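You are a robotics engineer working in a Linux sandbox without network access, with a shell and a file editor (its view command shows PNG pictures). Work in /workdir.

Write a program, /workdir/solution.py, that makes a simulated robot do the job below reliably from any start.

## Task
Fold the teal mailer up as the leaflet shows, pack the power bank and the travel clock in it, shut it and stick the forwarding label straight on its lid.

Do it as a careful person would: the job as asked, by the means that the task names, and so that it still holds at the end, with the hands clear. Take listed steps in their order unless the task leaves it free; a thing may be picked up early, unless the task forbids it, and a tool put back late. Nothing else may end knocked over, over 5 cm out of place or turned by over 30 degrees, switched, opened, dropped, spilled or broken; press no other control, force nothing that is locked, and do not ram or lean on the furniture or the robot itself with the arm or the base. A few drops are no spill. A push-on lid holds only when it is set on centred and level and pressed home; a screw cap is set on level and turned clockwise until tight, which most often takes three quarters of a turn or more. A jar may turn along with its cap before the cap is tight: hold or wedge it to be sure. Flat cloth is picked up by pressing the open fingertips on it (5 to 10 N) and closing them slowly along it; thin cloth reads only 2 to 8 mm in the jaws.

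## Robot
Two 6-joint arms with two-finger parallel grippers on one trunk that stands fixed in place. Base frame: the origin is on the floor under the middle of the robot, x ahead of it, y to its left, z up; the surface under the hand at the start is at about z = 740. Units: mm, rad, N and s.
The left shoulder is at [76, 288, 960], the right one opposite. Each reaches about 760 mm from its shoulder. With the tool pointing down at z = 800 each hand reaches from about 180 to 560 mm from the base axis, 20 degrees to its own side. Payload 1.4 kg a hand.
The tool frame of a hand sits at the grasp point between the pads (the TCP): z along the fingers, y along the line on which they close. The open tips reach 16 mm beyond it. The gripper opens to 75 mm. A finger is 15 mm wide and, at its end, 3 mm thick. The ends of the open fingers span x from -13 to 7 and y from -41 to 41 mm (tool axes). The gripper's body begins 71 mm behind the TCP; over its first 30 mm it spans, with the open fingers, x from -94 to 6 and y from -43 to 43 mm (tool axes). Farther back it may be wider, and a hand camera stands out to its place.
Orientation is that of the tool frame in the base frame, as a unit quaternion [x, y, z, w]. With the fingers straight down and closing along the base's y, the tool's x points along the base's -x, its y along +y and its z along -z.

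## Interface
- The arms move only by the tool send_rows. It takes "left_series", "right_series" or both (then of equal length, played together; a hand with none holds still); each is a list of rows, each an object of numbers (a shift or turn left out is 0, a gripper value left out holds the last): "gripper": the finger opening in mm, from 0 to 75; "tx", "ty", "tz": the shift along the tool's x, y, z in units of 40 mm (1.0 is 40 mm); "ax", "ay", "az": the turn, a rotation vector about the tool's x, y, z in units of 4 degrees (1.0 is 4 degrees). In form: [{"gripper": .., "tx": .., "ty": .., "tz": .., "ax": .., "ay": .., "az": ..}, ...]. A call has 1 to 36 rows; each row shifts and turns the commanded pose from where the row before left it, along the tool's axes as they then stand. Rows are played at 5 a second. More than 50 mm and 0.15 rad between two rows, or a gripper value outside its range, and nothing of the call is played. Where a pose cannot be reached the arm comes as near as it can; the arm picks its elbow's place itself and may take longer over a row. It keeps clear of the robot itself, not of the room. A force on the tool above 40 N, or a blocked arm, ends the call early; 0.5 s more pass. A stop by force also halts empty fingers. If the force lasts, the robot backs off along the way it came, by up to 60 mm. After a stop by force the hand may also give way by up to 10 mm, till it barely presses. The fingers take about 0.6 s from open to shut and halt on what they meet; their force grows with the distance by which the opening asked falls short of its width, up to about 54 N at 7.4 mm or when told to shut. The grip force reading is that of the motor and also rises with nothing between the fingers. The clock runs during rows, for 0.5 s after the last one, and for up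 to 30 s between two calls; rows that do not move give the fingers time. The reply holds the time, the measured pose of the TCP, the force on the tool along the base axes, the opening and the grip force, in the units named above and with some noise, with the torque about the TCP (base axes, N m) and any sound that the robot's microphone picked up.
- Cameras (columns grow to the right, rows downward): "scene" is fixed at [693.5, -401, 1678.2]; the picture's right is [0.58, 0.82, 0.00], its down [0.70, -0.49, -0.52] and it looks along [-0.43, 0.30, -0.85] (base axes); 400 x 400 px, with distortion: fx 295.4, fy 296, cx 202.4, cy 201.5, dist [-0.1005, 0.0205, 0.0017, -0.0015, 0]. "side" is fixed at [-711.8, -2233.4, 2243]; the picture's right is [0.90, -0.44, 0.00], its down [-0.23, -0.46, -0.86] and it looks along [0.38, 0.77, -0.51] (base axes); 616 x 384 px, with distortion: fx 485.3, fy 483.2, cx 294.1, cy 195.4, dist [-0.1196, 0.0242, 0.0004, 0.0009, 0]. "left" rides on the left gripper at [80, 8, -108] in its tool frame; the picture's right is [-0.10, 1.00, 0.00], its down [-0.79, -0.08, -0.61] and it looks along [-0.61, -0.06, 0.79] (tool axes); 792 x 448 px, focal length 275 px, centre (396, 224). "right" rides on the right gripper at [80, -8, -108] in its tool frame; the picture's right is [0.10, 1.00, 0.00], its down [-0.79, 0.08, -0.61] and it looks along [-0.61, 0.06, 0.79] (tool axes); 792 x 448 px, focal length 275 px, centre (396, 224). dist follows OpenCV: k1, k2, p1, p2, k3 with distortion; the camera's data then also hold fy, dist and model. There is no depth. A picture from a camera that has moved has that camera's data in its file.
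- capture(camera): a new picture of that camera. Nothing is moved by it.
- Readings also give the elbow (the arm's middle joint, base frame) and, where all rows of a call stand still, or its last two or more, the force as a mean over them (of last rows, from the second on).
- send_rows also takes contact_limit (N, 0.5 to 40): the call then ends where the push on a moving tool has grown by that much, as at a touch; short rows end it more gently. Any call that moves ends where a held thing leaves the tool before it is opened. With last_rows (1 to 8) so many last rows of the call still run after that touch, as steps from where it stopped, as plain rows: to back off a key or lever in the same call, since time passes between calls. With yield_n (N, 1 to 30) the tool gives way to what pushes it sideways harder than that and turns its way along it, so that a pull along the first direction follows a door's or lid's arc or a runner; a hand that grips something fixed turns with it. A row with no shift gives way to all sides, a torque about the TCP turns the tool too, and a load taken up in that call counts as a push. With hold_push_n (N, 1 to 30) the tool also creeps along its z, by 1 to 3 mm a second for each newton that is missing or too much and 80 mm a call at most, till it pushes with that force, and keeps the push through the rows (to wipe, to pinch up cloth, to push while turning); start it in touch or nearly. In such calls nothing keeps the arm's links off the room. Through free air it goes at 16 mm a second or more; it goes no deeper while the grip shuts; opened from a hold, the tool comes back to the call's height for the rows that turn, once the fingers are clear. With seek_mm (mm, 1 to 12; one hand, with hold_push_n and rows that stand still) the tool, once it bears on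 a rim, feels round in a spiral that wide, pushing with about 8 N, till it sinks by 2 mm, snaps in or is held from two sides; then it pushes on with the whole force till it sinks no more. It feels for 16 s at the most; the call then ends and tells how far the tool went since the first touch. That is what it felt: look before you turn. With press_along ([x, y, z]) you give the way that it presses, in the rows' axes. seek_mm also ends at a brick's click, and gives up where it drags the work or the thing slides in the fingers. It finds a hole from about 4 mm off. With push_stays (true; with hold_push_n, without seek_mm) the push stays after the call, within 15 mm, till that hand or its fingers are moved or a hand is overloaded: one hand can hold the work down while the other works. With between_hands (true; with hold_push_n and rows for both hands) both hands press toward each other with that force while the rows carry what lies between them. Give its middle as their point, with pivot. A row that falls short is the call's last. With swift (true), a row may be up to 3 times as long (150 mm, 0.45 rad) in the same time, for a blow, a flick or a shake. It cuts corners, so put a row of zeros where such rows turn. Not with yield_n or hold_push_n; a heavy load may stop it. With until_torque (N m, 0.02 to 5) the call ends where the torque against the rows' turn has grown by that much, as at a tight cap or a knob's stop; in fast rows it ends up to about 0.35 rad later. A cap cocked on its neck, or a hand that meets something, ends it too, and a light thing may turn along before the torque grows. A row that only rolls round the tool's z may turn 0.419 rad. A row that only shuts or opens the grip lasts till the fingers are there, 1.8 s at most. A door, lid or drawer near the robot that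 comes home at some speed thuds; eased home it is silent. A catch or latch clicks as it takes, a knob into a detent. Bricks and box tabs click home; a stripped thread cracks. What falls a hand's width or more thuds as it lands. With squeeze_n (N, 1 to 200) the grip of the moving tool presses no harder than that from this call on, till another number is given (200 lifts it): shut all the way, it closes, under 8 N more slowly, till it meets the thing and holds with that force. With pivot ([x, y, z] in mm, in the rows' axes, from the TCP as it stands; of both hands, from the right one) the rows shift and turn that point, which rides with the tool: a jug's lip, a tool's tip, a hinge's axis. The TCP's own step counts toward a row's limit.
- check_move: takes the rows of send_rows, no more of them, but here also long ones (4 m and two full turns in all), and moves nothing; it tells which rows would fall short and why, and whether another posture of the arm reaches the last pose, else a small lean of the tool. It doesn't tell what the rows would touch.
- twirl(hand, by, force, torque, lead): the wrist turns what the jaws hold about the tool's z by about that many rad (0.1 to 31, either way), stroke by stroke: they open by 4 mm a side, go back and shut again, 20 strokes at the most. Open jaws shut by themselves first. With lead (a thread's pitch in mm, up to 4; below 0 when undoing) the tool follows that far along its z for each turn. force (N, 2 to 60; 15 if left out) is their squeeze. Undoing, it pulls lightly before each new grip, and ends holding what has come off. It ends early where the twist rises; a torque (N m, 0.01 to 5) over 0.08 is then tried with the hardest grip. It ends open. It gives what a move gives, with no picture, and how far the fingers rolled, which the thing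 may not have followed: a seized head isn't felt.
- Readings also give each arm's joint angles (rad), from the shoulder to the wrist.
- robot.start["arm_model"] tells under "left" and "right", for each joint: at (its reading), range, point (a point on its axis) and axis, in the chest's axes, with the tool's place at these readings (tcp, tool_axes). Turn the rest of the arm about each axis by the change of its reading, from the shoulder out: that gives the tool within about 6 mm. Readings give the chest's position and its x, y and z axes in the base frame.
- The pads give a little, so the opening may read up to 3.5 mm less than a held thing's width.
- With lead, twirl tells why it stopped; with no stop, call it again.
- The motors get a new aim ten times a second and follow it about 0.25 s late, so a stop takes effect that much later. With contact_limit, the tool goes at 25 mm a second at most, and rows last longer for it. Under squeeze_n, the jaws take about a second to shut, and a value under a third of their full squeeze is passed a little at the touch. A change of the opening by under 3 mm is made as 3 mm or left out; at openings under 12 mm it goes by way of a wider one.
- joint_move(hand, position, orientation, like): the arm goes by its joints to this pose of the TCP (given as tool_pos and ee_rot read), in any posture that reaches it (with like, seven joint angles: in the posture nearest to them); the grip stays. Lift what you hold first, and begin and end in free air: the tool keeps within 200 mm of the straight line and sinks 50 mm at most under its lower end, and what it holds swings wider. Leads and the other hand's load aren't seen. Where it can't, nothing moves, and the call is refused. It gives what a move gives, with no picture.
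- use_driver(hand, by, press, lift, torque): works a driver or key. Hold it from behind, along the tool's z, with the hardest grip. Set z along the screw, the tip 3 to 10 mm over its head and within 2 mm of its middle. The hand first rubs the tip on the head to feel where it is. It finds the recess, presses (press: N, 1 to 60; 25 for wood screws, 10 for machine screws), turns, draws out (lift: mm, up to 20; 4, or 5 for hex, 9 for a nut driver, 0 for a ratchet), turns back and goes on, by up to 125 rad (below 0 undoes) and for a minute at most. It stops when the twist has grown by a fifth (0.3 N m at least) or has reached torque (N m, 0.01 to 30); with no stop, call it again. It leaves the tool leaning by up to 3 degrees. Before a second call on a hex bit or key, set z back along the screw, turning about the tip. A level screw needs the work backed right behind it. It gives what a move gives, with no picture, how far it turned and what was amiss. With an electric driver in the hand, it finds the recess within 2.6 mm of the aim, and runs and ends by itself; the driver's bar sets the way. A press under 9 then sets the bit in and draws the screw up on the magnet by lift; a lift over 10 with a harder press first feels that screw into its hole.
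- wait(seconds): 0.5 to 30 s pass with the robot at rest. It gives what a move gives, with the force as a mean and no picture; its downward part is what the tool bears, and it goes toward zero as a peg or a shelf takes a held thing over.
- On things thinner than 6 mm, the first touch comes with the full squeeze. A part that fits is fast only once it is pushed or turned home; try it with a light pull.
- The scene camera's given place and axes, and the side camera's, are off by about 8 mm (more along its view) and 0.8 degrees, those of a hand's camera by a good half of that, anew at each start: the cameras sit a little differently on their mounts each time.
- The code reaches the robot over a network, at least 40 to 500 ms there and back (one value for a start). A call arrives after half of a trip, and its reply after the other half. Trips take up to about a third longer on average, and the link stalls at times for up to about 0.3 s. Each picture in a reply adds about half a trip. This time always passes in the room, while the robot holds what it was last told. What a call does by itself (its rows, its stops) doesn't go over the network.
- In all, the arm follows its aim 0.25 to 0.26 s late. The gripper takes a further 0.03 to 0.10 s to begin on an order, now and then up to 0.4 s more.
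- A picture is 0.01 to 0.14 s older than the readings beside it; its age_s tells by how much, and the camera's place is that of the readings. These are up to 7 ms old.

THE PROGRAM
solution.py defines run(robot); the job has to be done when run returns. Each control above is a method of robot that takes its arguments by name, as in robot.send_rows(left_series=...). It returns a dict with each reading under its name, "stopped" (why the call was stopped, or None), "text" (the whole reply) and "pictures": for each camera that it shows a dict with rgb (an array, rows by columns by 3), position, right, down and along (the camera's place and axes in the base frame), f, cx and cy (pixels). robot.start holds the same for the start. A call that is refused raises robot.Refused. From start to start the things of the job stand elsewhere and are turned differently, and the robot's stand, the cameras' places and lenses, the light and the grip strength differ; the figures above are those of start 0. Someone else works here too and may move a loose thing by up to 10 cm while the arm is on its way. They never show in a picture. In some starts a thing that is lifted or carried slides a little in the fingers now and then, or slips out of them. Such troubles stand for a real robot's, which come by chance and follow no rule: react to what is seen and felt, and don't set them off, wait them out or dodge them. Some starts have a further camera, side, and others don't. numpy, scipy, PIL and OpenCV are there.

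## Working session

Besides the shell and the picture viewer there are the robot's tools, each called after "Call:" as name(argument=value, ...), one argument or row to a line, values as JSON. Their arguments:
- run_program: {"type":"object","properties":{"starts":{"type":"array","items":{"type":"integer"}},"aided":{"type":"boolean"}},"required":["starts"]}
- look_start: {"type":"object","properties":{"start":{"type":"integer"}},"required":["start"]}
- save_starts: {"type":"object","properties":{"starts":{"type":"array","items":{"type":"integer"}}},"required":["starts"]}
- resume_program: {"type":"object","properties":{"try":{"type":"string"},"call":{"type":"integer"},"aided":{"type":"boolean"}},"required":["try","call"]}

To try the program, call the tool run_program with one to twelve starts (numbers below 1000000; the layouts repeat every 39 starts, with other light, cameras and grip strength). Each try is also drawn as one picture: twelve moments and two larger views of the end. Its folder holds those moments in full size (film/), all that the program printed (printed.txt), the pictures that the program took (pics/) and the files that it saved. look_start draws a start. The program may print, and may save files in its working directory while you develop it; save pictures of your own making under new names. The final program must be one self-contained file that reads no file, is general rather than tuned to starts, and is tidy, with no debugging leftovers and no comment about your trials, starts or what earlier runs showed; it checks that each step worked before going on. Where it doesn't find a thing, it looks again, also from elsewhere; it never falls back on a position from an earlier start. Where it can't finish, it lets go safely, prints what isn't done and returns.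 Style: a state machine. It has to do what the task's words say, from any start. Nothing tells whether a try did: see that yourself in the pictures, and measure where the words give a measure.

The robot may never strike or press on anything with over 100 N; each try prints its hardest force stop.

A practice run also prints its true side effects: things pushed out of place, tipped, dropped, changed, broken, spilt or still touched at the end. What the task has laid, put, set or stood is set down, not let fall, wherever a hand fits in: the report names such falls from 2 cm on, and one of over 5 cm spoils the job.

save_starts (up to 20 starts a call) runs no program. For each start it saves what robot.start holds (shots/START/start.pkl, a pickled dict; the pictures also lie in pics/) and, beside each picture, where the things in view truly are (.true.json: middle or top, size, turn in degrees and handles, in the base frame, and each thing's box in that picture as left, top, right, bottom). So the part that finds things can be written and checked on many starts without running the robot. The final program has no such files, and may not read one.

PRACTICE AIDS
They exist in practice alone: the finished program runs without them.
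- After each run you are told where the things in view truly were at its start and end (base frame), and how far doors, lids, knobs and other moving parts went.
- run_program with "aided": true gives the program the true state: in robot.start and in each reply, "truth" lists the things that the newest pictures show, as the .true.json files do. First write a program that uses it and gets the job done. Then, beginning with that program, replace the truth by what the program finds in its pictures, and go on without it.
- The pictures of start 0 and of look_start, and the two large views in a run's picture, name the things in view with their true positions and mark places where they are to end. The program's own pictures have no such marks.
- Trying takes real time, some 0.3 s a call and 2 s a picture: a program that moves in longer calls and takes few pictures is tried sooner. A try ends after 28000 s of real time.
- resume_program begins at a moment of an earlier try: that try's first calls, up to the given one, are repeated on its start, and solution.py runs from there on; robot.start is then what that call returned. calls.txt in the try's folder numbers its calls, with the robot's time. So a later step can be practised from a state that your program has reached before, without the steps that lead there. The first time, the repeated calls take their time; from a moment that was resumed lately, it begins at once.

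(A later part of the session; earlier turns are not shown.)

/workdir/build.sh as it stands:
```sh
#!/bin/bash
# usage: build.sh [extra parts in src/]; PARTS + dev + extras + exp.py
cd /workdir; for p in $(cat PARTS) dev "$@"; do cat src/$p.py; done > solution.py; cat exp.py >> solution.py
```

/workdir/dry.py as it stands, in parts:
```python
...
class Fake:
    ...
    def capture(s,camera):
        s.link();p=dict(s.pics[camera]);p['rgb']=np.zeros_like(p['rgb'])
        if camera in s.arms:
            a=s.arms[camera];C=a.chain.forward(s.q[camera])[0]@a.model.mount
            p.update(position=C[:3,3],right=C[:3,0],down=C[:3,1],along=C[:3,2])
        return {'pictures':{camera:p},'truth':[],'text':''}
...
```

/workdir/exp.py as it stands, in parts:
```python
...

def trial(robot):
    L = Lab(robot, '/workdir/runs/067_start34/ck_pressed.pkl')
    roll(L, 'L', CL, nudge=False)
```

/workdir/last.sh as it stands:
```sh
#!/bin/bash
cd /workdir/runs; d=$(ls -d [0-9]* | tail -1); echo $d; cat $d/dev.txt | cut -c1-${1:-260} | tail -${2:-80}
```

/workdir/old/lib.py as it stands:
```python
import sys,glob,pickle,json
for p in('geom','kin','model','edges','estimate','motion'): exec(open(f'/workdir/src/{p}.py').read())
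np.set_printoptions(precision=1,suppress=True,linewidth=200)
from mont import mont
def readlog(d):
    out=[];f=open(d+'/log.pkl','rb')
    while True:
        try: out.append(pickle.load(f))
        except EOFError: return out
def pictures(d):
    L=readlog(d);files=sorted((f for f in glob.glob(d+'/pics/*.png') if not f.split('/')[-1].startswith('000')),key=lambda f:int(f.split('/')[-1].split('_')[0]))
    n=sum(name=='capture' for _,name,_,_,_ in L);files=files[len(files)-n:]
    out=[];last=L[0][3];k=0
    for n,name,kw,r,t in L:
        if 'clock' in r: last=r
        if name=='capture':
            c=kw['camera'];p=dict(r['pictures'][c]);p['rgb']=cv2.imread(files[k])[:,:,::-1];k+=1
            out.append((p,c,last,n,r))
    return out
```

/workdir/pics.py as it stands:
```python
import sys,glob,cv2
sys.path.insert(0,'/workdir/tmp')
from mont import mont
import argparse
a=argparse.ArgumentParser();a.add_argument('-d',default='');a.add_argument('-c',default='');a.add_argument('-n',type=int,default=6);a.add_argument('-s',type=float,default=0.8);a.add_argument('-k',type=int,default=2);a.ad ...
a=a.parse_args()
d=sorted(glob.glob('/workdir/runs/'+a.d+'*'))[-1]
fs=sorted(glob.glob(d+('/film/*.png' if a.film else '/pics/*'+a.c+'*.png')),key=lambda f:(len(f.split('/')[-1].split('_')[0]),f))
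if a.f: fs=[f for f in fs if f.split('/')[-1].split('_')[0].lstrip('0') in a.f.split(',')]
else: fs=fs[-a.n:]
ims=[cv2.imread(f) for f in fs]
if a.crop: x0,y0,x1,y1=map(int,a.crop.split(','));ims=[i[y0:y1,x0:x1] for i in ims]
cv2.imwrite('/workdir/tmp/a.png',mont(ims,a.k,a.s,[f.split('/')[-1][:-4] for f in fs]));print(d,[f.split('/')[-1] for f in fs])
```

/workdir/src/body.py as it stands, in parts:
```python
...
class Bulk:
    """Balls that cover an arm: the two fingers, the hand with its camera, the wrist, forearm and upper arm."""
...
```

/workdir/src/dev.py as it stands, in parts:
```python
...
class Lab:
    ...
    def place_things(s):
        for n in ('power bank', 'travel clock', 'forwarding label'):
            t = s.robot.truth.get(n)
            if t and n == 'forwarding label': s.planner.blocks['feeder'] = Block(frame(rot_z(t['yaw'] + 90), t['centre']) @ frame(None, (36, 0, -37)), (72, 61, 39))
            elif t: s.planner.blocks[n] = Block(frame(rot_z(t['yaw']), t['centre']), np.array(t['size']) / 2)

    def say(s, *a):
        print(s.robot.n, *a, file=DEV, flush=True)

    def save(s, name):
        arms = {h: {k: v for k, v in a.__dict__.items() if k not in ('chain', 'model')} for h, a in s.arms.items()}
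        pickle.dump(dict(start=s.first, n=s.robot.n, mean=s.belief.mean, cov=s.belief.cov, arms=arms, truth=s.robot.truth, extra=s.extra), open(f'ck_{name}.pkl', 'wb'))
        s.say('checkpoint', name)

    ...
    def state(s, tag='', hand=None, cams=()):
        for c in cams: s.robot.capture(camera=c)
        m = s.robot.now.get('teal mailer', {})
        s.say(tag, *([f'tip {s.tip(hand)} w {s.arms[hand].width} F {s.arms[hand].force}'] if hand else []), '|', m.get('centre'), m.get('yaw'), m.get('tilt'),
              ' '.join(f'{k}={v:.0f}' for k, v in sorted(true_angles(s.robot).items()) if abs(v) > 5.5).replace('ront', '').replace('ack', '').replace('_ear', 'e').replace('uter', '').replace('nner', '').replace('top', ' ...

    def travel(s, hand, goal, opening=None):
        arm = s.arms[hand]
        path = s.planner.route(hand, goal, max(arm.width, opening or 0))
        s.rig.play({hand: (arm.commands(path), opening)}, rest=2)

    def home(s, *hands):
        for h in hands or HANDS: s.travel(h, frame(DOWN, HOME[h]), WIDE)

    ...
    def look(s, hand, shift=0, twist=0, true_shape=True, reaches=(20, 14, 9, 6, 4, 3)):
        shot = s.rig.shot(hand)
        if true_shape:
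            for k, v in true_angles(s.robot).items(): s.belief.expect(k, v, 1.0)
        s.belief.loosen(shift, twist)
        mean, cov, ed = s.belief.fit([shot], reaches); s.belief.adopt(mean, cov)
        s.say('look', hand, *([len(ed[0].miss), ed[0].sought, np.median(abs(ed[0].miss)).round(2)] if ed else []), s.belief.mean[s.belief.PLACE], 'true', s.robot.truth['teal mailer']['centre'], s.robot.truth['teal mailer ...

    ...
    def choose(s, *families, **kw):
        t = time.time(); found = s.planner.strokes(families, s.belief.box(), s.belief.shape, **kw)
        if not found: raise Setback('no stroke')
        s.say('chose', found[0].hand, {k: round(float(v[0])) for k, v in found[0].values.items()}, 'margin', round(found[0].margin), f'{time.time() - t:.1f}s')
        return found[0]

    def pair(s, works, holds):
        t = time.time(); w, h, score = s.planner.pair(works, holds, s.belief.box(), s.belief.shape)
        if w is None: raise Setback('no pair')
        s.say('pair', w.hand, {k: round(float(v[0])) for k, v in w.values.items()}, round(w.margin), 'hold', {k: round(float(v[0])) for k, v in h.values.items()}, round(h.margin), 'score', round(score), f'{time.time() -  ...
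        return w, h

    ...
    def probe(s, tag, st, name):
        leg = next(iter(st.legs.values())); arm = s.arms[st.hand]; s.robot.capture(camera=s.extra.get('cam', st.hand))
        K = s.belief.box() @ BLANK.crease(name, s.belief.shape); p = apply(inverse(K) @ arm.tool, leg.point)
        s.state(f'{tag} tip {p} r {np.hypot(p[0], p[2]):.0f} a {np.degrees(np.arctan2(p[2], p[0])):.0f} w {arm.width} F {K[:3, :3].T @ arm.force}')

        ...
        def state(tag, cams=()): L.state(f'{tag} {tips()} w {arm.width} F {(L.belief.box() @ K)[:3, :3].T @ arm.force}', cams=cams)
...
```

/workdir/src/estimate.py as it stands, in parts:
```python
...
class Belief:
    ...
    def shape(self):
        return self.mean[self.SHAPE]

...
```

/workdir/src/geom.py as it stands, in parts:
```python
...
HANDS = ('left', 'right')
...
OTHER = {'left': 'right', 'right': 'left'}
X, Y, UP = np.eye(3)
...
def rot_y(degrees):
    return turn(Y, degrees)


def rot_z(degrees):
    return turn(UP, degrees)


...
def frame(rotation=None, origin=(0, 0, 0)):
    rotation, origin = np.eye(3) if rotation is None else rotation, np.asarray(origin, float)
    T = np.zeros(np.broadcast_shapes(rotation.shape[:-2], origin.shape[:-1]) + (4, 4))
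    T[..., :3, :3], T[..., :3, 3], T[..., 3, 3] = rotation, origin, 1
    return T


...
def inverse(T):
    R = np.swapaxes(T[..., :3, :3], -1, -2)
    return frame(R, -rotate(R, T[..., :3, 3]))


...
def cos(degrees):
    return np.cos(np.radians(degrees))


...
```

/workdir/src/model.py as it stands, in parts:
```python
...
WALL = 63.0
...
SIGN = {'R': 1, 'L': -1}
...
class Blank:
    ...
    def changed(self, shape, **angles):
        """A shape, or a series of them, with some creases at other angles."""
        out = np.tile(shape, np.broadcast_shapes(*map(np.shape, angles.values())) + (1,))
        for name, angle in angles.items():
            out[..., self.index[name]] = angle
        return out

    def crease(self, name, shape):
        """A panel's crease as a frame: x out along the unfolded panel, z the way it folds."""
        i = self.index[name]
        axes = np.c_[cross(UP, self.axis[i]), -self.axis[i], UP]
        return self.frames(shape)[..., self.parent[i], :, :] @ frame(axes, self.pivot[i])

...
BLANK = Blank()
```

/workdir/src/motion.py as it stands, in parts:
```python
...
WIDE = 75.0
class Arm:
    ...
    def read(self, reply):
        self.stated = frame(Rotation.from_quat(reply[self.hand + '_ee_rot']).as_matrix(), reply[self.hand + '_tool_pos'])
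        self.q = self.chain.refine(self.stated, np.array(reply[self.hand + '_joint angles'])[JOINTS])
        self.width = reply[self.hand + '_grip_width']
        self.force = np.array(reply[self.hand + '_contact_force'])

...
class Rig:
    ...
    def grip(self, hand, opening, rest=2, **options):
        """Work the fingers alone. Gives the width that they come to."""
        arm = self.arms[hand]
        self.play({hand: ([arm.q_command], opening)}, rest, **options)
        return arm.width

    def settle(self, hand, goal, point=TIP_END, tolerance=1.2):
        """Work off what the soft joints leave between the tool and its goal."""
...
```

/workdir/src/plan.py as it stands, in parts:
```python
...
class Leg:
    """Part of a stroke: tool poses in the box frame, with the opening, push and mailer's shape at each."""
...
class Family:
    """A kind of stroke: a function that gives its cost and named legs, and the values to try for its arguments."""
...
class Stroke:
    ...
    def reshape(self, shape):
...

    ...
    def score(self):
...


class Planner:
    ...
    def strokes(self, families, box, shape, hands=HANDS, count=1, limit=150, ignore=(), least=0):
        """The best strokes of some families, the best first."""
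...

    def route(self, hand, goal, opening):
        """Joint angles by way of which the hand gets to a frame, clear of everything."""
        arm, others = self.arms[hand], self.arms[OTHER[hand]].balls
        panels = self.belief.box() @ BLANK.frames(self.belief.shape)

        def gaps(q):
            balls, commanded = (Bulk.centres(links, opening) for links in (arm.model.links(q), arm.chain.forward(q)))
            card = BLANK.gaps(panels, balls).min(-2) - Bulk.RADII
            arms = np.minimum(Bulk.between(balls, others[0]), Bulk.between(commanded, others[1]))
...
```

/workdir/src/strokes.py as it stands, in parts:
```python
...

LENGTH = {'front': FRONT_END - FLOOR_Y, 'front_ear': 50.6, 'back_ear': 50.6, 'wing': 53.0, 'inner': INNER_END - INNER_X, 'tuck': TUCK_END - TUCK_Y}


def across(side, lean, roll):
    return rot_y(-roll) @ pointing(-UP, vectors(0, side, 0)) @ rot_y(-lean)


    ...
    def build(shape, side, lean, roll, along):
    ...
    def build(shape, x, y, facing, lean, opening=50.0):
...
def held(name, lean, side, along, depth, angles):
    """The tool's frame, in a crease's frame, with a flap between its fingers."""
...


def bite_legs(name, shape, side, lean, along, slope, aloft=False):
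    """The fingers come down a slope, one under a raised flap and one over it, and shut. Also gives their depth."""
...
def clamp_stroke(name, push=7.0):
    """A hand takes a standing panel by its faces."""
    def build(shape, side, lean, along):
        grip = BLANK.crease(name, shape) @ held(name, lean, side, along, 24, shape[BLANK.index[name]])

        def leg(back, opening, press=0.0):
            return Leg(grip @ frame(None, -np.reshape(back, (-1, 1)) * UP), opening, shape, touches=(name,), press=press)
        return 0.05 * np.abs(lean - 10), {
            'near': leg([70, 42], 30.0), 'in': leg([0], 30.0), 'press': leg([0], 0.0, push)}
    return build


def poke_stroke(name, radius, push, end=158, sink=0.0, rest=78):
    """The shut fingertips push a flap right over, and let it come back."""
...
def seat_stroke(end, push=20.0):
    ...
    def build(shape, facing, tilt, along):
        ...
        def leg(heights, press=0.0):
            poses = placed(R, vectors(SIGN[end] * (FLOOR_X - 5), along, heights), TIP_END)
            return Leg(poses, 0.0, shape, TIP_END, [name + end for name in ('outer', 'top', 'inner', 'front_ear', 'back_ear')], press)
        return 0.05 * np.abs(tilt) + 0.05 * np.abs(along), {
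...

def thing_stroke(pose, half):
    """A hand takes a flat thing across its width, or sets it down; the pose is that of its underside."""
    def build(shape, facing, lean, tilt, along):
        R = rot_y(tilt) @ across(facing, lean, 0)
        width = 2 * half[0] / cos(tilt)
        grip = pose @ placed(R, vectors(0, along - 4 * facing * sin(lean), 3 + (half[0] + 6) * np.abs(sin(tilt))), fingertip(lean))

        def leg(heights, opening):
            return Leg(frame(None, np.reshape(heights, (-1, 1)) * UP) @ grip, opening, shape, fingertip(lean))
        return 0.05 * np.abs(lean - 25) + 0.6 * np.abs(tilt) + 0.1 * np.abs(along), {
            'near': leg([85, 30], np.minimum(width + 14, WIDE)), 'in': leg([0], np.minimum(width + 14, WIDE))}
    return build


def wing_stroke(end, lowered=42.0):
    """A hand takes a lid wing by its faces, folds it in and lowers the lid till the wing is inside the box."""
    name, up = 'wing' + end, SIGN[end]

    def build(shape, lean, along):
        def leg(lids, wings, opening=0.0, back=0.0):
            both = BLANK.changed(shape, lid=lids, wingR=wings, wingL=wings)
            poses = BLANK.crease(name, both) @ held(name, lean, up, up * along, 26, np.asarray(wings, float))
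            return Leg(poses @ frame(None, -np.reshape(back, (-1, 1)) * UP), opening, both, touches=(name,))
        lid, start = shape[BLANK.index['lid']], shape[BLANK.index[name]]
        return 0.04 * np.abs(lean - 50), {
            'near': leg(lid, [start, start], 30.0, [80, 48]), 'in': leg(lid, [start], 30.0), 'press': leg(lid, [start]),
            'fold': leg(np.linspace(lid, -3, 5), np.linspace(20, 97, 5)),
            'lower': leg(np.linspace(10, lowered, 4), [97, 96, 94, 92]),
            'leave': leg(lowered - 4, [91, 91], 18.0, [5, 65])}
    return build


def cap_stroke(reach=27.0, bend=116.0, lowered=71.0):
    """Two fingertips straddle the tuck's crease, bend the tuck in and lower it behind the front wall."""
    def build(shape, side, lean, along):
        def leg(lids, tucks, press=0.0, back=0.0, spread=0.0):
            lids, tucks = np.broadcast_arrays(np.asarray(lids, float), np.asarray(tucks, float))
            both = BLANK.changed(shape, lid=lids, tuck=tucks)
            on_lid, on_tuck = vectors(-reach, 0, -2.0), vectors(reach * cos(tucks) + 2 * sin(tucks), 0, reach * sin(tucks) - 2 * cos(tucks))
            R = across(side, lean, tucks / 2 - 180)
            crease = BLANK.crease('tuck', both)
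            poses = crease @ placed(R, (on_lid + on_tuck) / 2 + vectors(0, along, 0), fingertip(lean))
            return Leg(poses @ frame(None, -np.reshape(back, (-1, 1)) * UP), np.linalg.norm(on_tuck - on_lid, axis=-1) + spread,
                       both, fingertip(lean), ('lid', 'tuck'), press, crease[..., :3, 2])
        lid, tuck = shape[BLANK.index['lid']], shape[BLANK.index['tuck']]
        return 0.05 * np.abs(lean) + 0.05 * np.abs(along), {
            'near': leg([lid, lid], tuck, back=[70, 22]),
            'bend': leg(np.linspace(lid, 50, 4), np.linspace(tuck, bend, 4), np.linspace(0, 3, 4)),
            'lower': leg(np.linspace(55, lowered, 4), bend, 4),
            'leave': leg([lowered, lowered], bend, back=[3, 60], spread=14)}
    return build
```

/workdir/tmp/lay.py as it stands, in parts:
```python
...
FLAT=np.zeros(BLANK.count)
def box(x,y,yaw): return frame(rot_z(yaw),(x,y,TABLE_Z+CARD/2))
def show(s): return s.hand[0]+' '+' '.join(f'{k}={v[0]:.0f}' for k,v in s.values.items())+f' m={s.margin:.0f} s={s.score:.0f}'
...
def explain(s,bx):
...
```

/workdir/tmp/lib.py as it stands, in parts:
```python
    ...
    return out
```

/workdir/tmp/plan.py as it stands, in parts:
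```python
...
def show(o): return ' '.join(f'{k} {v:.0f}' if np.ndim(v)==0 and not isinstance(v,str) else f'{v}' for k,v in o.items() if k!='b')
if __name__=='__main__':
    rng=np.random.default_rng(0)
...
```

```bash
cd /workdir; python3 - <<'E'
s=open('/workdir/src/strokes.py').read()
s=s.replace('''    def build(shape, facing, lean, tilt, along):
        R = rot_y(tilt) @ across(facing, lean, 0)
        width = 2 * half[0] / cos(tilt)
''','''    def build(shape, facing, lean, tilt, skew, along):
        R = rot_z(skew) @ rot_y(tilt) @ across(facing, lean, 0)
        width = 2 * half[0] + 0.8 * np.abs(skew)
''').replace("0.6 * np.abs(tilt) + 0.1 * np.abs(along), {","0.6 * np.abs(tilt) + 0.3 * np.abs(skew) + 0.1 * np.abs(along), {")
open('/workdir/src/strokes.py','w').write(s)
s=open('/workdir/src/plan.py').read()
s=s.replace('''    def route(self, hand''','''    def twins(self, families, box, shape):
        """The best strokes that two hands can make at once, one of each family, and their score."""
        best = None, None, -np.inf
        for hand in HANDS:
            firsts = self.strokes(families[:1], box, shape, [hand], count=4)
            for second in self.strokes(families[1:], box, shape, [OTHER[hand]], count=4) if firsts else ():
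                for first in firsts:
                    gap = min(map(np.min, map(Bulk.between, first.balls, second.balls))) - self.APART
                    margin = min(first.margin, second.margin, gap, self.AMPLE)
                    if margin > 0 and margin - first.cost - second.cost > best[2]:
                        best = first, second, margin - first.cost - second.cost
        return best

    def route(self, hand''')
open('/workdir/src/plan.py','w').write(s)
E
cat > tmp/lidmap.py <<'E'
from lay import *
TRAY=BLANK.changed(FLAT,**{n:90. for n in BLANK.names if n not in('floor','lid','tuck','wingR','wingL')})
T2=BLANK.changed(TRAY,tuck=62.)
T3=BLANK.changed(T2,lid=35.,wingR=91.,wingL=91.)
W=[Family(wing_stroke(e),lean=(20,30,40,50,60,70),along=(175,185)) for e in 'RL']
CAP=Family(cap_stroke(),side=(1,-1),lean=(-30,-15,0,15,30),along=(-25,0,25))
PK=Family(poke_stroke('tuck',42,4.5,112,rest=52),up=(1,-1),along=(-30,0,30),lean=(0,20,40),twist=range(0,360,30),first=(-35,-20,-5),last=(0,15,30))
if __name__=='__main__':
  for x,yaw in [(380,-90),(440,-90),(500,-90),(440,-70),(360,90),(440,90),(440,0)]:
    bx=box(x,0,yaw);print(x,yaw)
    for f,sh in ((W[0],T2),(W[1],T2),(CAP,T3),(PK,TRAY)):
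        s=best(f,bx,sh,limit=60);print('  ',show(s))
        if s.margin<5 and yaw==-90 and x==440: explain(s,bx)
    print('  twins',P.twins(W,bx,T2)[2])
E
cd tmp; python3 lidmap.py
```

```text
380 -90
   l lean=70 along=175 m=-90 s=-91
   r lean=70 along=175 m=-91 s=-91
   l side=-1 lean=-30 along=25 m=-2 s=-5
   l up=1 along=30 lean=40 twist=210 first=-5 last=30 m=16 s=12
  twins -inf
440 -90
   l lean=70 along=175 m=-107 s=-108
  near: spare -107@0 q[ 51.  74.  14. 108. 102. -37.] card 19@1 tuck palm room 130@1 tip body 175
  in: spare -88@0 q[ 49.  80.  14. 102. 102. -39.] card 22@0 tuck palm room 100@0 tip body 177
  press: spare -88@0 q[ 49.  80.  14. 102. 102. -39.] card 22@0 tuck palm room 100@0 tip body 177
  fold: spare -68@0 q[ 52.  79.  14.  99. 106. -56.] card -4@4 tuck palm room 106@0 tip body 160
  lower: spare -22@3 q[  62.   50.  107.  -19.  141. -140.] card -3@1 tuck palm room 37@3 palm body 49
  leave: spare -18@0 q[  62.   47.  106.   -9.  138. -136.] card 1@0 tuck fin room 52@0 fin body 45
   r lean=70 along=175 m=-107 s=-108
  near: spare -107@0 q[ 51.  74.  14. 108. 102. -38.] card 19@1 tuck palm room 130@1 tip body 175
  in: spare -88@0 q[ 49.  80.  14. 102. 102. -39.] card 22@0 tuck palm room 100@0 tip body 178
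  press: spare -88@0 q[ 49.  80.  14. 102. 102. -39.] card 22@0 tuck palm room 100@0 tip body 178
  fold: spare -68@0 q[ 52.  79.  14.  99. 106. -56.] card -4@4 tuck palm room 106@0 tip body 160
  lower: spare -22@3 q[  62.   50.  107.  -19.  141. -140.] card -4@0 tuck palm room 37@3 palm body 49
  leave: spare -18@0 q[  62.   47.  106.   -9.  138. -136.] card 1@0 tuck fin room 52@0 fin body 45
   l side=-1 lean=-30 along=0 m=-8 s=-10
  near: spare -8@0 q[ 17.  56.  42.  96.  54. 109.] card 41@1 wingL fin room 159@1 fin body 248
  bend: spare -1@2 q[ 26.  29. 103.  30.  65. 119.] card 17@3 wingL fin room 120@3 fin body 192
  lower: spare -1@0 q[ 30.  22. 124.   0.  74. 119.] card 17@0 wingL fin room 77@3 fin body 122
  leave: spare 2@0 q[ 34.  25. 139. -30.  83. 116.] card 19@0 outerL fin room 74@0 fin body 122
   l up=1 along=30 lean=40 twist=180 first=-5 last=30 m=4 s=1
  near: spare 4@0 q[ 11.  51.  42.  83.  50. 105.] card 42@1 tuck palm room 203@0 arm body 319
  over: spare 7@5 q[ 18.  24. 102.  27.  56. 111.] card 29@8 wingL fin room 147@8 palm body 234
  back: spare 7@2 q[ 18.  25. 100.  30.  56. 111.] card 36@0 wingL fin room 163@0 palm body 243
  leave: spare 8@0 q[ 17.  28.  91.  40.  54. 110.] card 52@0 lid fin room 203@0 fin body 275
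  twins -inf
500 -90
   l lean=70 along=175 m=-126 s=-126
   r lean=70 along=175 m=-126 s=-127
   l side=-1 lean=-30 along=0 m=-24 s=-26
   l up=1 along=30 lean=40 twist=60 first=-5 last=30 m=-21 s=-23
  twins -inf
440 -70
   l lean=70 along=175 m=-122 s=-123
   r lean=70 along=175 m=-83 s=-84
   l side=1 lean=30 along=25 m=11 s=8
   l up=1 along=30 lean=40 twist=60 first=-20 last=30 m=14 s=12
  twins -inf
360 90
   l lean=70 along=175 m=-57 s=-57
   r lean=70 along=175 m=-57 s=-58
   l side=1 lean=-30 along=0 m=-10 s=-11
   l up=-1 along=30 lean=40 twist=60 first=-35 last=30 m=15 s=13
  twins -inf
440 90
   l lean=70 along=175 m=-94 s=-95
   r lean=70 along=175 m=-94 s=-95
   l side=1 lean=-30 along=-25 m=-31 s=-34
   l up=-1 along=-30 lean=40 twist=0 first=-35 last=30 m=15 s=13
  twins -inf
440 0
   l lean=70 along=175 m=-115 s=-116
   l lean=70 along=175 m=-74 s=-74
   r side=1 lean=30 along=25 m=-1 s=-4
   l up=1 along=30 lean=40 twist=0 first=-35 last=30 m=36 s=13
  twins -inf
```

```bash
cd /workdir
python3 - <<'E'
s=open('/workdir/src/strokes.py').read()
a=s.index('def wing_stroke');b=s.index('def cap_stroke')
s=s[:a]+'''def tuck_stroke(end=105.0):
    """A hand takes the tuck flap by its faces and folds it forward while the lid leans back."""
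    def build(shape, side, lean, along, slope, back):
        depth, legs = bite_legs('tuck', shape, side, lean, along, slope, aloft=True)

        def leg(lids, tucks, opening=0.0, away=0.0):
            both = BLANK.changed(shape, lid=lids, tuck=tucks)
            poses = BLANK.crease('tuck', both) @ held('tuck', lean, side, along, depth, tucks)
            return Leg(poses @ frame(None, -np.reshape(away, (-1, 1)) * UP), opening, both, touches=('tuck',))
        t = np.linspace(0.25, 1, 4)
        legs.update(over=leg(-back * t, slope + (end - slope) * t), back=leg(-back * (1 - 0.7 * t), end * (1 - 0.4 * t)),
                    leave=leg(-0.3 * back, np.full(2, 0.6 * end), 36.0, [15, 50]))
        return 0.08 * np.abs(slope - 25) + 0.05 * np.abs(lean) + 0.1 * back, legs
    return build


'''+s[b:]
s=s.replace('''        grip = BLANK.crease(name, shape) @ held(name, lean, side, along, 24, shape[BLANK.index[name]])

        def leg(back, opening, press=0.0):
            return Leg(grip @ frame(None, -np.reshape(back, (-1, 1)) * UP), opening, shape, touches=(name,), press=press)''','''        grip = BLANK.crease(name, shape) @ frame(None, (-layers, 0, 0)) @ held(name, lean, side, along, 24, shape[BLANK.index[name]])

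        def leg(back, opening, press=0.0):
            return Leg(grip @ frame(None, -np.reshape(back, (-1, 1)) * UP), opening, shape, touches=touches, press=press)''')
s=s.replace('''    """A hand takes a standing panel by its faces."""
''','''    """A hand takes a standing panel, or a rolled side, by its faces."""
    rolled = name.startswith('outer')
    layers, touches = (3.4, side_panels(name[-1])) if rolled else (0.0, (name,))

''')
s=s.replace('''def across(side''','''def side_panels(end):
    return [name + end for name in ('outer', 'top', 'inner', 'front_ear', 'back_ear')]


def across(side''',1)
s=s.replace("LENGTH = {'front'","LENGTH = {'outer': WALL, 'front'")
s=s.replace("[name + end for name in ('outer', 'top', 'inner', 'front_ear', 'back_ear')], press)","side_panels(end), press)")
open('/workdir/src/strokes.py','w').write(s)
E
cat > tmp/lidmap.py <<'E'
from lay import *
TRAY=BLANK.changed(FLAT,**{n:90. for n in BLANK.names if n not in('floor','lid','tuck','wingR','wingL')})
T1=BLANK.changed(TRAY,wingR=91.,wingL=91.)
T2=BLANK.changed(T1,tuck=62.,lid=-8.)
T3=BLANK.changed(T2,lid=35.)
CAP=[Family(cap_stroke(),side=(1,-1),lean=(-30,-15,0,15,30),along=(-25,0,25))]
def WP(e): return [Family(poke_stroke('wing'+e,40,3.5,160),up=[SIGN[e]],along=[SIGN[e]*172],lean=(20,35,50,65),twist=range(0,360,30),first=(-35,-20,-5),last=(15,30,45,70))]
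def SC(*ends): return [Family(clamp_stroke('outer'+e),side=(1,-1),lean=(15,30,45),along=(-25,0,25)) for e in ends]
FC=[Family(clamp_stroke('front'),side=(1,-1),lean=(-15,0,15,30),along=(-40,-20,20,40))]
TK=[Family(tuck_stroke(),side=(1,-1),lean=(-30,-15,0,15,30),along=(-25,0,25),slope=(20,35),back=(15,30,45))]
if __name__=='__main__':
  yaws=range(-180,180,15)
  for name,f in (('wingR',lambda bx:P.pair(WP('R'),SC('L')+FC,bx,TRAY)),('tuck',lambda bx:P.pair(TK,SC('R','L'),bx,T1)),('cap',lambda bx:(lambda r:(r[0],None,r[0].score) if r else (None,None,-np.inf))(P.strokes(CAP,bx,T3)))):
    print(name,' '.join(f'{y:4d}' for y in yaws))
    for x in (300,360,420,480):
      print(f'{x:5d}',' '.join((lambda r:'   .' if r[0] is None else f'{r[0].hand[0]}{r[2]:3.0f}')(f(box(x,0,y))) for y in yaws),flush=True)
E
cd tmp; time python3 lidmap.py
```

```text
wingR -180 -165 -150 -135 -120 -105  -90  -75  -60  -45  -30  -15    0   15   30   45   60   75   90  105  120  135  150  165
  300 r  3 r  9 r  8 r 10 r  6 r  9 r 12 r  4 r -4    .    .    .    .    .    . l  5 l 13 l 12 l 12 l  9 l  3    .    .    .
  360 r 12 r 12 r 10 r 11 r 11 r 12 r 12 r -0    .    .    .    .    .    .    . l -2 l  9 l 13 l 12 l 10 l  1 l -1 l  2 r  8
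  420 r 12 r 12 r 13 r 13 r 13 r 12 r 10    .    .    .    .    .    .    .    .    . l -1 l 12 l 13 l 11    .    . l -2    .
  480 r  4 r 12 r 13 r 13 r 12 r 12 r -2    .    .    .    .    .    .    .    .    .    . l  0 l  6    .    .    .    .    .
tuck -180 -165 -150 -135 -120 -105  -90  -75  -60  -45  -30  -15    0   15   30   45   60   75   90  105  120  135  150  165
  300    .    .    . r  1    .    .    .    .    . l  1    .    .    .    .    .    .    .    .    .    .    .    .    .    .
  360    .    .    . r -0 r -4    .    .    . l -4 l -0    .    .    .    .    .    .    .    .    .    .    .    .    .    .
  420    .    .    . r -1 r -3    .    .    . l -3 l -1    .    .    .    .    .    .    .    .    .    .    .    .    .    .
  480    .    .    . r -2 r -3 r -5    . l -5 l -3 l -2    .    .    .    .    .    .    .    .    .    .    .    .    .    .
cap -180 -165 -150 -135 -120 -105  -90  -75  -60  -45  -30  -15    0   15   30   45   60   75   90  105  120  135  150  165
  300 l -2    . r -1 r 13 r 12 l  3    . r  3 l 12 l 13 l -1    . r -2 r 11 r 12 r 13 r 13 r 12    . l 12 l 13 l 13 l 12 l 11
  360 l  0 r  1 r 11 r 13 r 12 r 12 l -0 l 12 l 12 l 13 l 11 l  1 r -0 r 12 r 12 r 13 r 12 r  0    . l  1 l 12 l 13 l 12 l 12
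  420 l -2 r  1 r 12 r 12 r 12 r  5    . l  5 l 12 l 12 l 12 l  2 r -2 r 12 r 12 r 12 r 11    .    .    . l 11 l 12 l 12 l 12
  480    .    . r 12 r 12 r  8    .    .    . l  8 l 12 l 12    .    . r 11 r 12 r 11    .    .    .    .    . l 11 l 12 l 11
real	2m23.269s
user	2m23.238s
sys	0m0.204s
```

```bash
cd /workdir
python3 - <<'E'
s=open('exp.py').read()
s=s[:s.index('def trial')]+'''def WP(e): return [Family(poke_stroke('wing'+e,40,3.5,160),up=[SIGN[e]],along=[SIGN[e]*172],lean=(20,35,50,65),twist=range(0,360,30),first=(-35,-20,-5),last=(15,30,45,70))]
def SC(*ends): return [Family(clamp_stroke('outer'+e),side=(1,-1),lean=(15,30,45),along=(-25,0,25)) for e in ends]
TK=[Family(tuck_stroke(),side=(1,-1),lean=(-30,-15,0,15,30),along=(-25,0,25),slope=(20,35),back=(15,30,45))]
CAP=[Family(cap_stroke(),side=(1,-1),lean=(-30,-15,0,15,30),along=(-25,0,25))]

def pack(L, name, x):
    t = L.robot.truth[name]; half = np.array(t['size']) / 2; del L.planner.blocks[name]
    put = L.choose(Family(thing_stroke(frame(None, (x, 4, 1.4)), half), facing=(1, -1), lean=(25, 30, 35), tilt=[0], skew=[0], along=[0]), hands=['right']); h = put.hand
    pose = inverse(L.belief.box()) @ frame(rot_z(t['yaw']), (t['centre'][0] - 2, t['centre'][1] + 1, 740))
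    take = L.choose(Family(thing_stroke(pose, half), facing=(1, -1), lean=put.values['lean'], tilt=(0, 5, -5), skew=(0, 10, -10, 20, -20), along=[0]), hands=[h])
    near = take.legs['near']; L.travel(h, L.belief.box() @ near.poses[0], near.openings[0]); L.robot.capture(camera=h)
    L.leg(take, 'near', part=slice(1, 2), rest=1); L.rig.settle(h, L.belief.box() @ near.poses[1], near.point); L.leg(take, 'in', step=8, rest=2); L.rig.settle(h, L.belief.box() @ take.legs['in'].poses[0], near.point)
    L.say('gripped', L.rig.grip(h, 0, squeeze_n=25, rest=6)); L.robot.capture(camera=h)
    L.leg(take, 'near', part=slice(None, None, -1), openings=0, rest=1); L.robot.capture(camera=h); L.say(L.arms[h].width, L.robot.now.get(name))
    near = put.legs['near']; L.travel(h, frame(None, 25 * UP) @ L.belief.box() @ near.poses[0], 0); L.look(h, 2, .5)
    L.leg(put, 'near', openings=0, rest=1); L.rig.settle(h, L.belief.box() @ near.poses[1], near.point); L.probe('over', put, 'outerR')
    L.leg(put, 'in', openings=0, step=5, rest=2); L.probe('down', put, 'outerR'); L.say(L.robot.now.get(name))
    L.rig.grip(h, near.openings[0], squeeze_n=200); L.leg(put, 'near', part=slice(None, None, -1), rest=1); L.robot.capture(camera=h); L.say(L.robot.now.get(name))

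def trial(robot):
    L = Lab(robot, '/workdir/runs/070_start34/ck_rolledL.pkl')
    pack(L, 'power bank', -30); pack(L, 'travel clock', 27); L.home('right'); L.look('right', 2, .5); L.state('packed')
    L.robot.truth.pop('power bank'); L.robot.truth.pop('travel clock'); L.save('packed')
'''
open('exp.py','w').write(s)
s=open('src/dev.py').read()
s=s.replace("            elif t: s.planner.blocks[n]","            elif t and np.hypot(*(np.array(t['centre'])[:2] - s.robot.truth['teal mailer']['centre'][:2])) > 80: s.planner.blocks[n]")
open('src/dev.py','w').write(s)
E
./build.sh; python3 dry.py 34
```

```text
476 chose right {'facing': -1, 'lean': 30, 'tilt': 0, 'skew': 0, 'along': 0} margin 2 0.0s
476 chose right {'facing': -1, 'lean': 30, 'tilt': 5, 'skew': 20, 'along': 0} margin 15 0.0s
  File "/workdir/solution.py", line 1615, in run
  File "/workdir/solution.py", line 1669, in trial
  File "/workdir/solution.py", line 1655, in pack
  File "/workdir/solution.py", line 1485, in choose
    if not found: raise Setback('no stroke')
<run_path>.Setback: no stroke
dry done, clock 39
```

Call:
resume_program(
  try="070_start34",
  call=476,
  aided=true,
)

```text
start 34: the program ran to its end; ended at 981 s after 26 calls; force stops 0; side effects: none; picture: runs/071_start34/film.png
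truly, at the start (base frame, mm): teal mailer middle [417.0, -26.0, 741.0], turned -120.0 degrees; power bank middle [588.0, -297.0, 748.0], turned -177.0 degrees; teal mailer inside top [420.0, -28.0, 743.0], turned -120.0 degrees; travel clock middle [507.0, -442.0, 749.0], turned -10.0 degrees; forwarding label middle [557.0, 295.0, 815.0], turned -127.0 degrees; teal mailer right inner wall middle [323.0, -190.0, 741.0], turned to 0.0 degrees (shut 90.0, open 0.0); teal mailer right wall top middle [340.0, -161.0, 741.0], turned to -0.0 degrees (shut 90.0, open 0.0); teal mailer right outer wall middle [357.0, -130.0, 741.0], turned to -0.0 degrees (shut 90.0, open 0.0); teal mailer right front ear middle [287.0, -78.0, 741.0], turned to -0.0 degrees (shut 90.0, open 0.0); teal mailer front wall middle [341.0, 17.0, 741.0], turned to 0.0 degrees (shut 90.0, open 0.0); teal mailer right back ear middle [437.0, -165.0, 741.0], turned to -0.0 degrees (shut 90.0, open 0.0); teal mailer left front ear middle [396.0, 112.0, 741.0], turned to -0.0 degrees (shut 90.0, open 0.0); teal mailer left outer wall middle [477.0, 78.0, 741.0], turned to -0.0 degrees (shut 90.0, open 0.0); teal mailer back wall middle [493.0, -70.0, 741.0], turned to -0.0 degrees (shut 90.0, open 0.0); teal mailer right lid wing middle [519.0, -200.0, 741.0], turned to 0.0 degrees (shut 90.0, open 0.0); teal mailer left wall top middle [494.0, 108.0, 741.0], turned to -0.0 degrees (shut 90.0, open 0.0)
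truly, at the end (base frame, mm): teal mailer middle [429.0, 20.0, 741.0], turned -92.0 degrees; power bank middle [627.0, -265.0, 748.0], turned -175.0 degrees; teal mailer inside top [433.0, 20.0, 743.0], turned -92.0 degrees; travel clock middle [507.0, -442.0, 749.0], turned -10.0 degrees; forwarding label middle [557.0, 295.0, 815.0], turned -127.0 degrees; teal mailer lid middle [487.0, 18.0, 859.0], turned to -0.1 degrees (shut 90.0, open 0.0); teal mailer left wall top middle [432.0, 105.0, 805.0], turned to 80.9 degrees (shut 90.0, open 0.0); teal mailer left inner wall middle [431.0, 101.0, 775.0], turned to 98.4 degrees (shut 90.0, open 0.0); teal mailer back wall middle [486.0, 18.0, 773.0], turned to 89.4 degrees (shut 90.0, open 0.0); teal mailer left outer wall middle [432.0, 108.0, 773.0], turned to 89.6 degrees (shut 90.0, open 0.0); teal mailer front wall middle [372.0, 22.0, 773.0], turned to 89.4 degrees (shut 90.0, open 0.0); teal mailer left lid wing middle [490.0, 118.0, 860.0], turned to 0.7 degrees (shut 90.0, open 0.0); teal mailer left front ear middle [400.0, 106.0, 772.0], turned to 89.5 degrees (shut 90.0, open 0.0); teal mailer right wall top middle [426.0, -66.0, 804.0], turned to 93.6 degrees (shut 90.0, open 0.0); teal mailer tuck flap middle [488.0, 18.0, 942.0], turned to -1.1 degrees (shut 90.0, open 0.0); teal mailer right inner wall middle [426.0, -62.0, 773.0], turned to 85.7 degrees (shut 90.0, open 0.0)
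truly, parts that move: teal mailer right inner wall turns from 90 (shut) to 0 (open) degrees: 0 at the start, 0 to 85.7 on the way, 85.7 at the end; teal mailer right wall top turns from 90 (shut) to 0 (open) degrees: -0 at the start, -0 to 94.9 on the way, 93.6 at the end; teal mailer right outer wall turns from 90 (shut) to 0 (open) degrees: -0 at the start, -0 to 89.6 on the way, 89.6 at the end; teal mailer right front ear turns from 90 (shut) to 0 (open) degrees: -0 at the start, -0 to -0 on the way, -0 at the end; teal mailer front wall turns from 90 (shut) to 0 (open) degrees: 0 at the start, 0 to 90.6 on the way, 89.4 at the end; teal mailer right back ear turns from 90 (shut) to 0 (open) degrees: -0 at the start, -0 to -0 on the way, -0 at the end; teal mailer left front ear turns from 90 (shut) to 0 (open) degrees: -0 at the start, -0 to 92.8 on the way, 89.5 at the end; teal mailer left outer wall turns from 90 (shut) to 0 (open) degrees: -0 at the start, -0 to 90.4 on the way, 89.6 at the end
```

```bash
cd /workdir; ./last.sh 220 50; python3 pics.py -c right -n 8 -s 0.6
```

```text
071_start34
476 chose right {'facing': -1, 'lean': 30, 'tilt': 0, 'skew': 0, 'along': 0} margin 2 0.0s
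476 chose right {'facing': -1, 'lean': 30, 'tilt': 5, 'skew': 20, 'along': 0} margin 15 0.0s
487 gripped 0.0
490 0.0 {'name': 'power bank', 'centre': [627.0, -265.0, 748.0], 'size': [46.0, 88.0, 17.0], 'yaw': -175.0, 'tilt': 0, 'foot_top_z': [740.0, 757.0]}
492 look right 179 246 0.23 [424.3  17.  741.4   0.   -0.  -92. ] true [428.0, 16.0, 742.0] -92.0
497 over tip [-115.6    5.1   33.9] r 120 a 164 w 0.0 F [-2.2  2.3 -1.2] | [428.0, 16.0, 741.0] -92.0 0 b=89 beL=90 f=89 feL=90 iL=98 iR=86 oL=90 tL=81 tR=94
499 down tip [-115.3    4.1    2.5] r 115 a 179 w 0.0 F [-1.1  1.1  1. ] | [428.0, 16.0, 741.0] -92.0 0 b=89 beL=90 f=89 feL=90 iL=98 iR=86 oL=90 oR=90 tL=81 tR=94
499 {'name': 'power bank', 'centre': [627.0, -265.0, 748.0], 'size': [46.0, 88.0, 17.0], 'yaw': -175.0, 'tilt': 0, 'foot_top_z': [740.0, 757.0]}
502 {'name': 'power bank', 'centre': [627.0, -265.0, 748.0], 'size': [46.0, 88.0, 17.0], 'yaw': -175.0, 'tilt': 0, 'foot_top_z': [740.0, 757.0]}
Traceback (most recent call last):
  File "solution.py", line 1615, in run
    try: trial(robot)
  File "solution.py", line 1669, in trial
    pack(L, 'power bank', -30); pack(L, 'travel clock', 27); L.home('right'); L.look('right', 2, .5); L.state('packed')
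  File "solution.py", line 1655, in pack
    put = L.choose(Family(thing_stroke(frame(None, (x, 4, 1.4)), half), facing=(1, -1), lean=(25, 30, 35), tilt=[0], skew=[0], along=[0]), hands=['right']); h = put.hand
  File "solution.py", line 1485, in choose
    if not found: raise Setback('no stroke')
<run_path>.Setback: no stroke

/workdir/runs/071_start34 ['542_right.png', '544_right.png', '554_right.png', '556_right.png', '559_right.png', '564_right.png', '566_right.png', '569_right.png']
```

View /workdir/tmp/a.png

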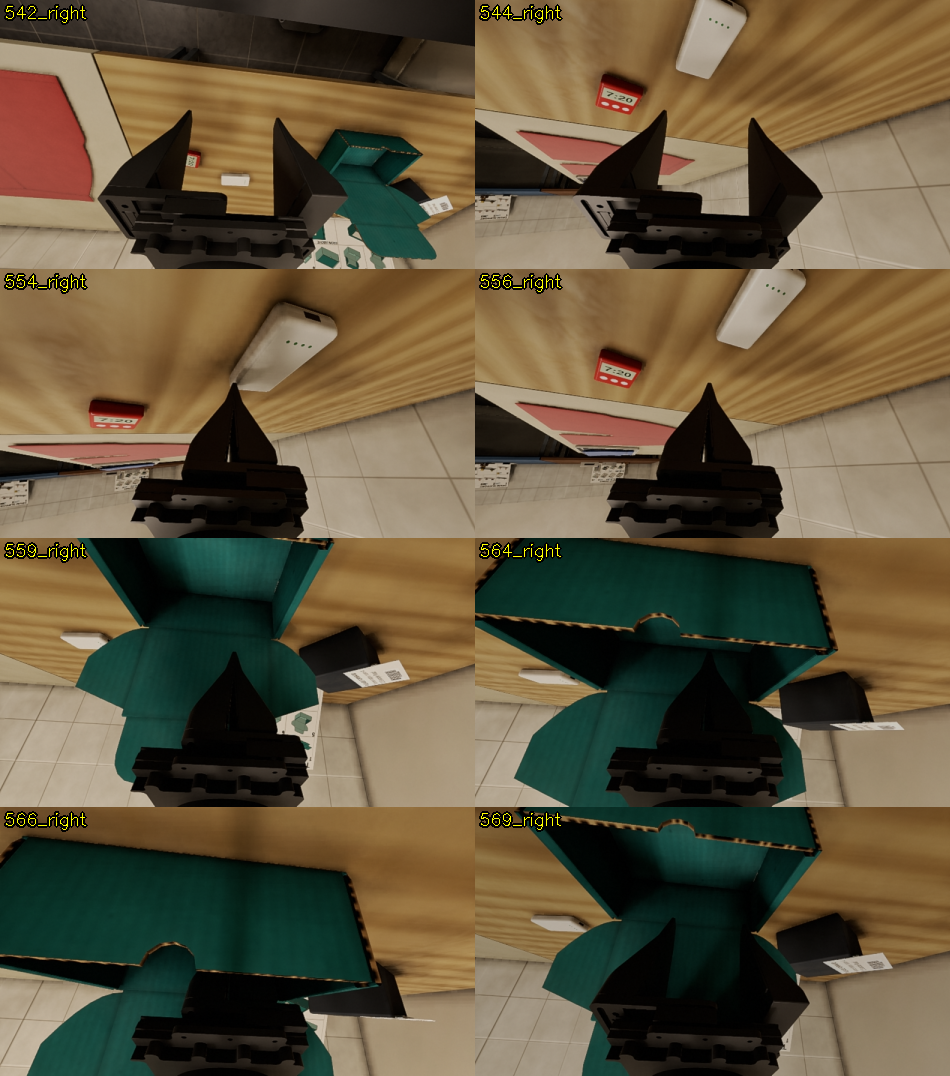

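```bash
cd /workdir
python3 - <<'E'
s=open('/workdir/src/strokes.py').read()
s=s.replace("def thing_stroke(pose, half):","def thing_stroke(pose, half, slack=20.0):").replace("np.minimum(width + 14, WIDE)","opening").replace("        width = 2 * half[0] + 0.8 * np.abs(skew)\n","        opening = np.minimum(2 * half[0] + slack + 0.8 * np.abs(skew), WIDE)\n")
open('/workdir/src/strokes.py','w').write(s)
E
cat > tmp/put.py <<'E'
from lidmap import *
bx=box(428,16,-92)
for x,half in ((-33,(23,44,8)),(32,(27,36,9))):
  for tilt in (0,5,10,15):
    s=best(Family(thing_stroke(frame(None,(x,4,1.4)),np.array(half),8),facing=(1,-1),lean=(20,25,30,35),tilt=[-np.sign(x)*tilt],skew=[0],along=[0]),bx,TRAY,['right']);print(x,show(s));explain(s,bx)
E
cd tmp; python3 put.py
```

```text
-33 r facing=-1 lean=30 tilt=0 skew=0 along=0 m=2 s=1
  near: spare 29@0 q[ 47.  46.  72.  41. 112.  45.] card 4@1 lid fin room 49@1 tip body 109
  in: spare 37@0 q[ 47.  53.  79.  27. 112.  45.] card 2@0 topL fin room 20@0 tip body 109
-33 r facing=-1 lean=35 tilt=5 skew=0 along=0 m=7 s=4
  near: spare 44@0 q[ 47.  39.  85.  28. 112.  45.] card 13@1 lid fin room 50@1 tip body 103
  in: spare 52@0 q[ 47.  48.  91.  14. 113.  45.] card 7@0 innerL fin room 20@0 tip body 103
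-33 r facing=-1 lean=35 tilt=10 skew=0 along=0 m=10 s=4
  near: spare 52@0 q[ 46.  36.  91.  22. 109.  46.] card 13@1 lid fin room 50@1 tip body 103
  in: spare 60@0 q[ 46.  46.  96.   7. 109.  46.] card 10@0 front palm room 20@0 tip body 103
-33 r facing=-1 lean=35 tilt=15 skew=0 along=0 m=10 s=0
  near: spare 60@0 q[ 45.  34.  96.  16. 105.  47.] card 13@1 lid fin room 50@1 tip body 102
  in: spare 67@0 q[ 45.  44. 101.   1. 105.  47.] card 10@0 front palm room 20@0 tip body 103
32 r facing=-1 lean=30 tilt=0 skew=0 along=0 m=-3 s=-3
  near: spare 53@0 q[ 41.  35.  91.  31. 110.  39.] card 4@1 lid fin room 50@1 tip body 107
  in: spare 61@0 q[ 41.  44.  97.  16. 110.  39.] card -3@0 innerR fin room 20@0 tip body 107
32 r facing=-1 lean=30 tilt=-5 skew=0 along=0 m=4 s=1
  near: spare 45@0 q[ 43.  38.  86.  38. 114.  40.] card 4@1 lid fin room 50@1 tip body 107
  in: spare 54@0 q[ 43.  46.  92.  23. 114.  40.] card 4@0 lid fin room 20@0 tip body 107
32 r facing=-1 lean=35 tilt=-10 skew=0 along=0 m=10 s=4
  near: spare 46@0 q[ 46.  38.  86.  37. 121.  39.] card 13@1 lid fin room 50@1 tip body 101
  in: spare 51@0 q[ 46.  47.  92.  22. 121.  39.] card 10@0 topR fin room 20@0 tip body 102
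32 r facing=-1 lean=35 tilt=-15 skew=0 along=0 m=11 s=1
  near: spare 38@0 q[ 47.  42.  80.  44. 125.  39.] card 13@1 lid fin room 50@1 tip body 102
  in: spare 46@0 q[ 47.  50.  86.  29. 125.  39.] card 11@0 front palm room 20@0 tip body 102
```

```bash
cd /workdir; python3 - <<'E'
s=open('exp.py').read()
a=s.index('def pack');b=s.index("    L.say('gripped'")
s=s[:a]+'''def pack(L, name, x):
    t = L.robot.truth[name]; half = np.array(t['size']) / 2; del L.planner.blocks[name]
    put = L.choose(Family(thing_stroke(frame(None, (x, 4, 1.4)), half, 8), facing=(1, -1), lean=(30, 35), tilt=[-np.sign(x) * 10], skew=[0], along=[0]), hands=['right']); h = put.hand
    for _ in range(3):
        t = L.robot.truth[name]; pose = inverse(L.belief.box()) @ frame(rot_z(t['yaw']), (t['centre'][0] - 2, t['centre'][1] + 1, 740))
        take = L.choose(Family(thing_stroke(pose, half), facing=(1, -1), lean=put.values['lean'], tilt=(0, 5, -5), skew=(0, 10, -10, 20, -20), along=[0]), hands=[h])
        near = take.legs['near']; L.travel(h, L.belief.box() @ near.poses[0], near.openings[0])
        L.leg(take, 'near', part=slice(1, 2), rest=1); L.rig.settle(h, L.belief.box() @ near.poses[1], near.point); L.robot.capture(camera=h)
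        if np.linalg.norm(np.array(L.robot.truth[name]['centre']) - t['centre']) < 3: break
    L.leg(take, 'in', step=8, rest=2); L.rig.settle(h, L.belief.box() @ take.legs['in'].poses[0], near.point)
'''+s[b:]
open('exp.py','w').write(s)
E
./build.sh; python3 dry.py 34
```

```text
476 chose right {'facing': -1, 'lean': 35, 'tilt': 10, 'skew': 0, 'along': 0} margin 11 0.0s
476 chose right {'facing': 1, 'lean': 35, 'tilt': 5, 'skew': -20, 'along': 0} margin 14 0.0s
502 chose right {'facing': -1, 'lean': 35, 'tilt': -10, 'skew': 0, 'along': 0} margin 12 0.0s
502 chose right {'facing': 1, 'lean': 35, 'tilt': 0, 'skew': 0, 'along': 0} margin 16 0.0s
dry done, clock 87
```

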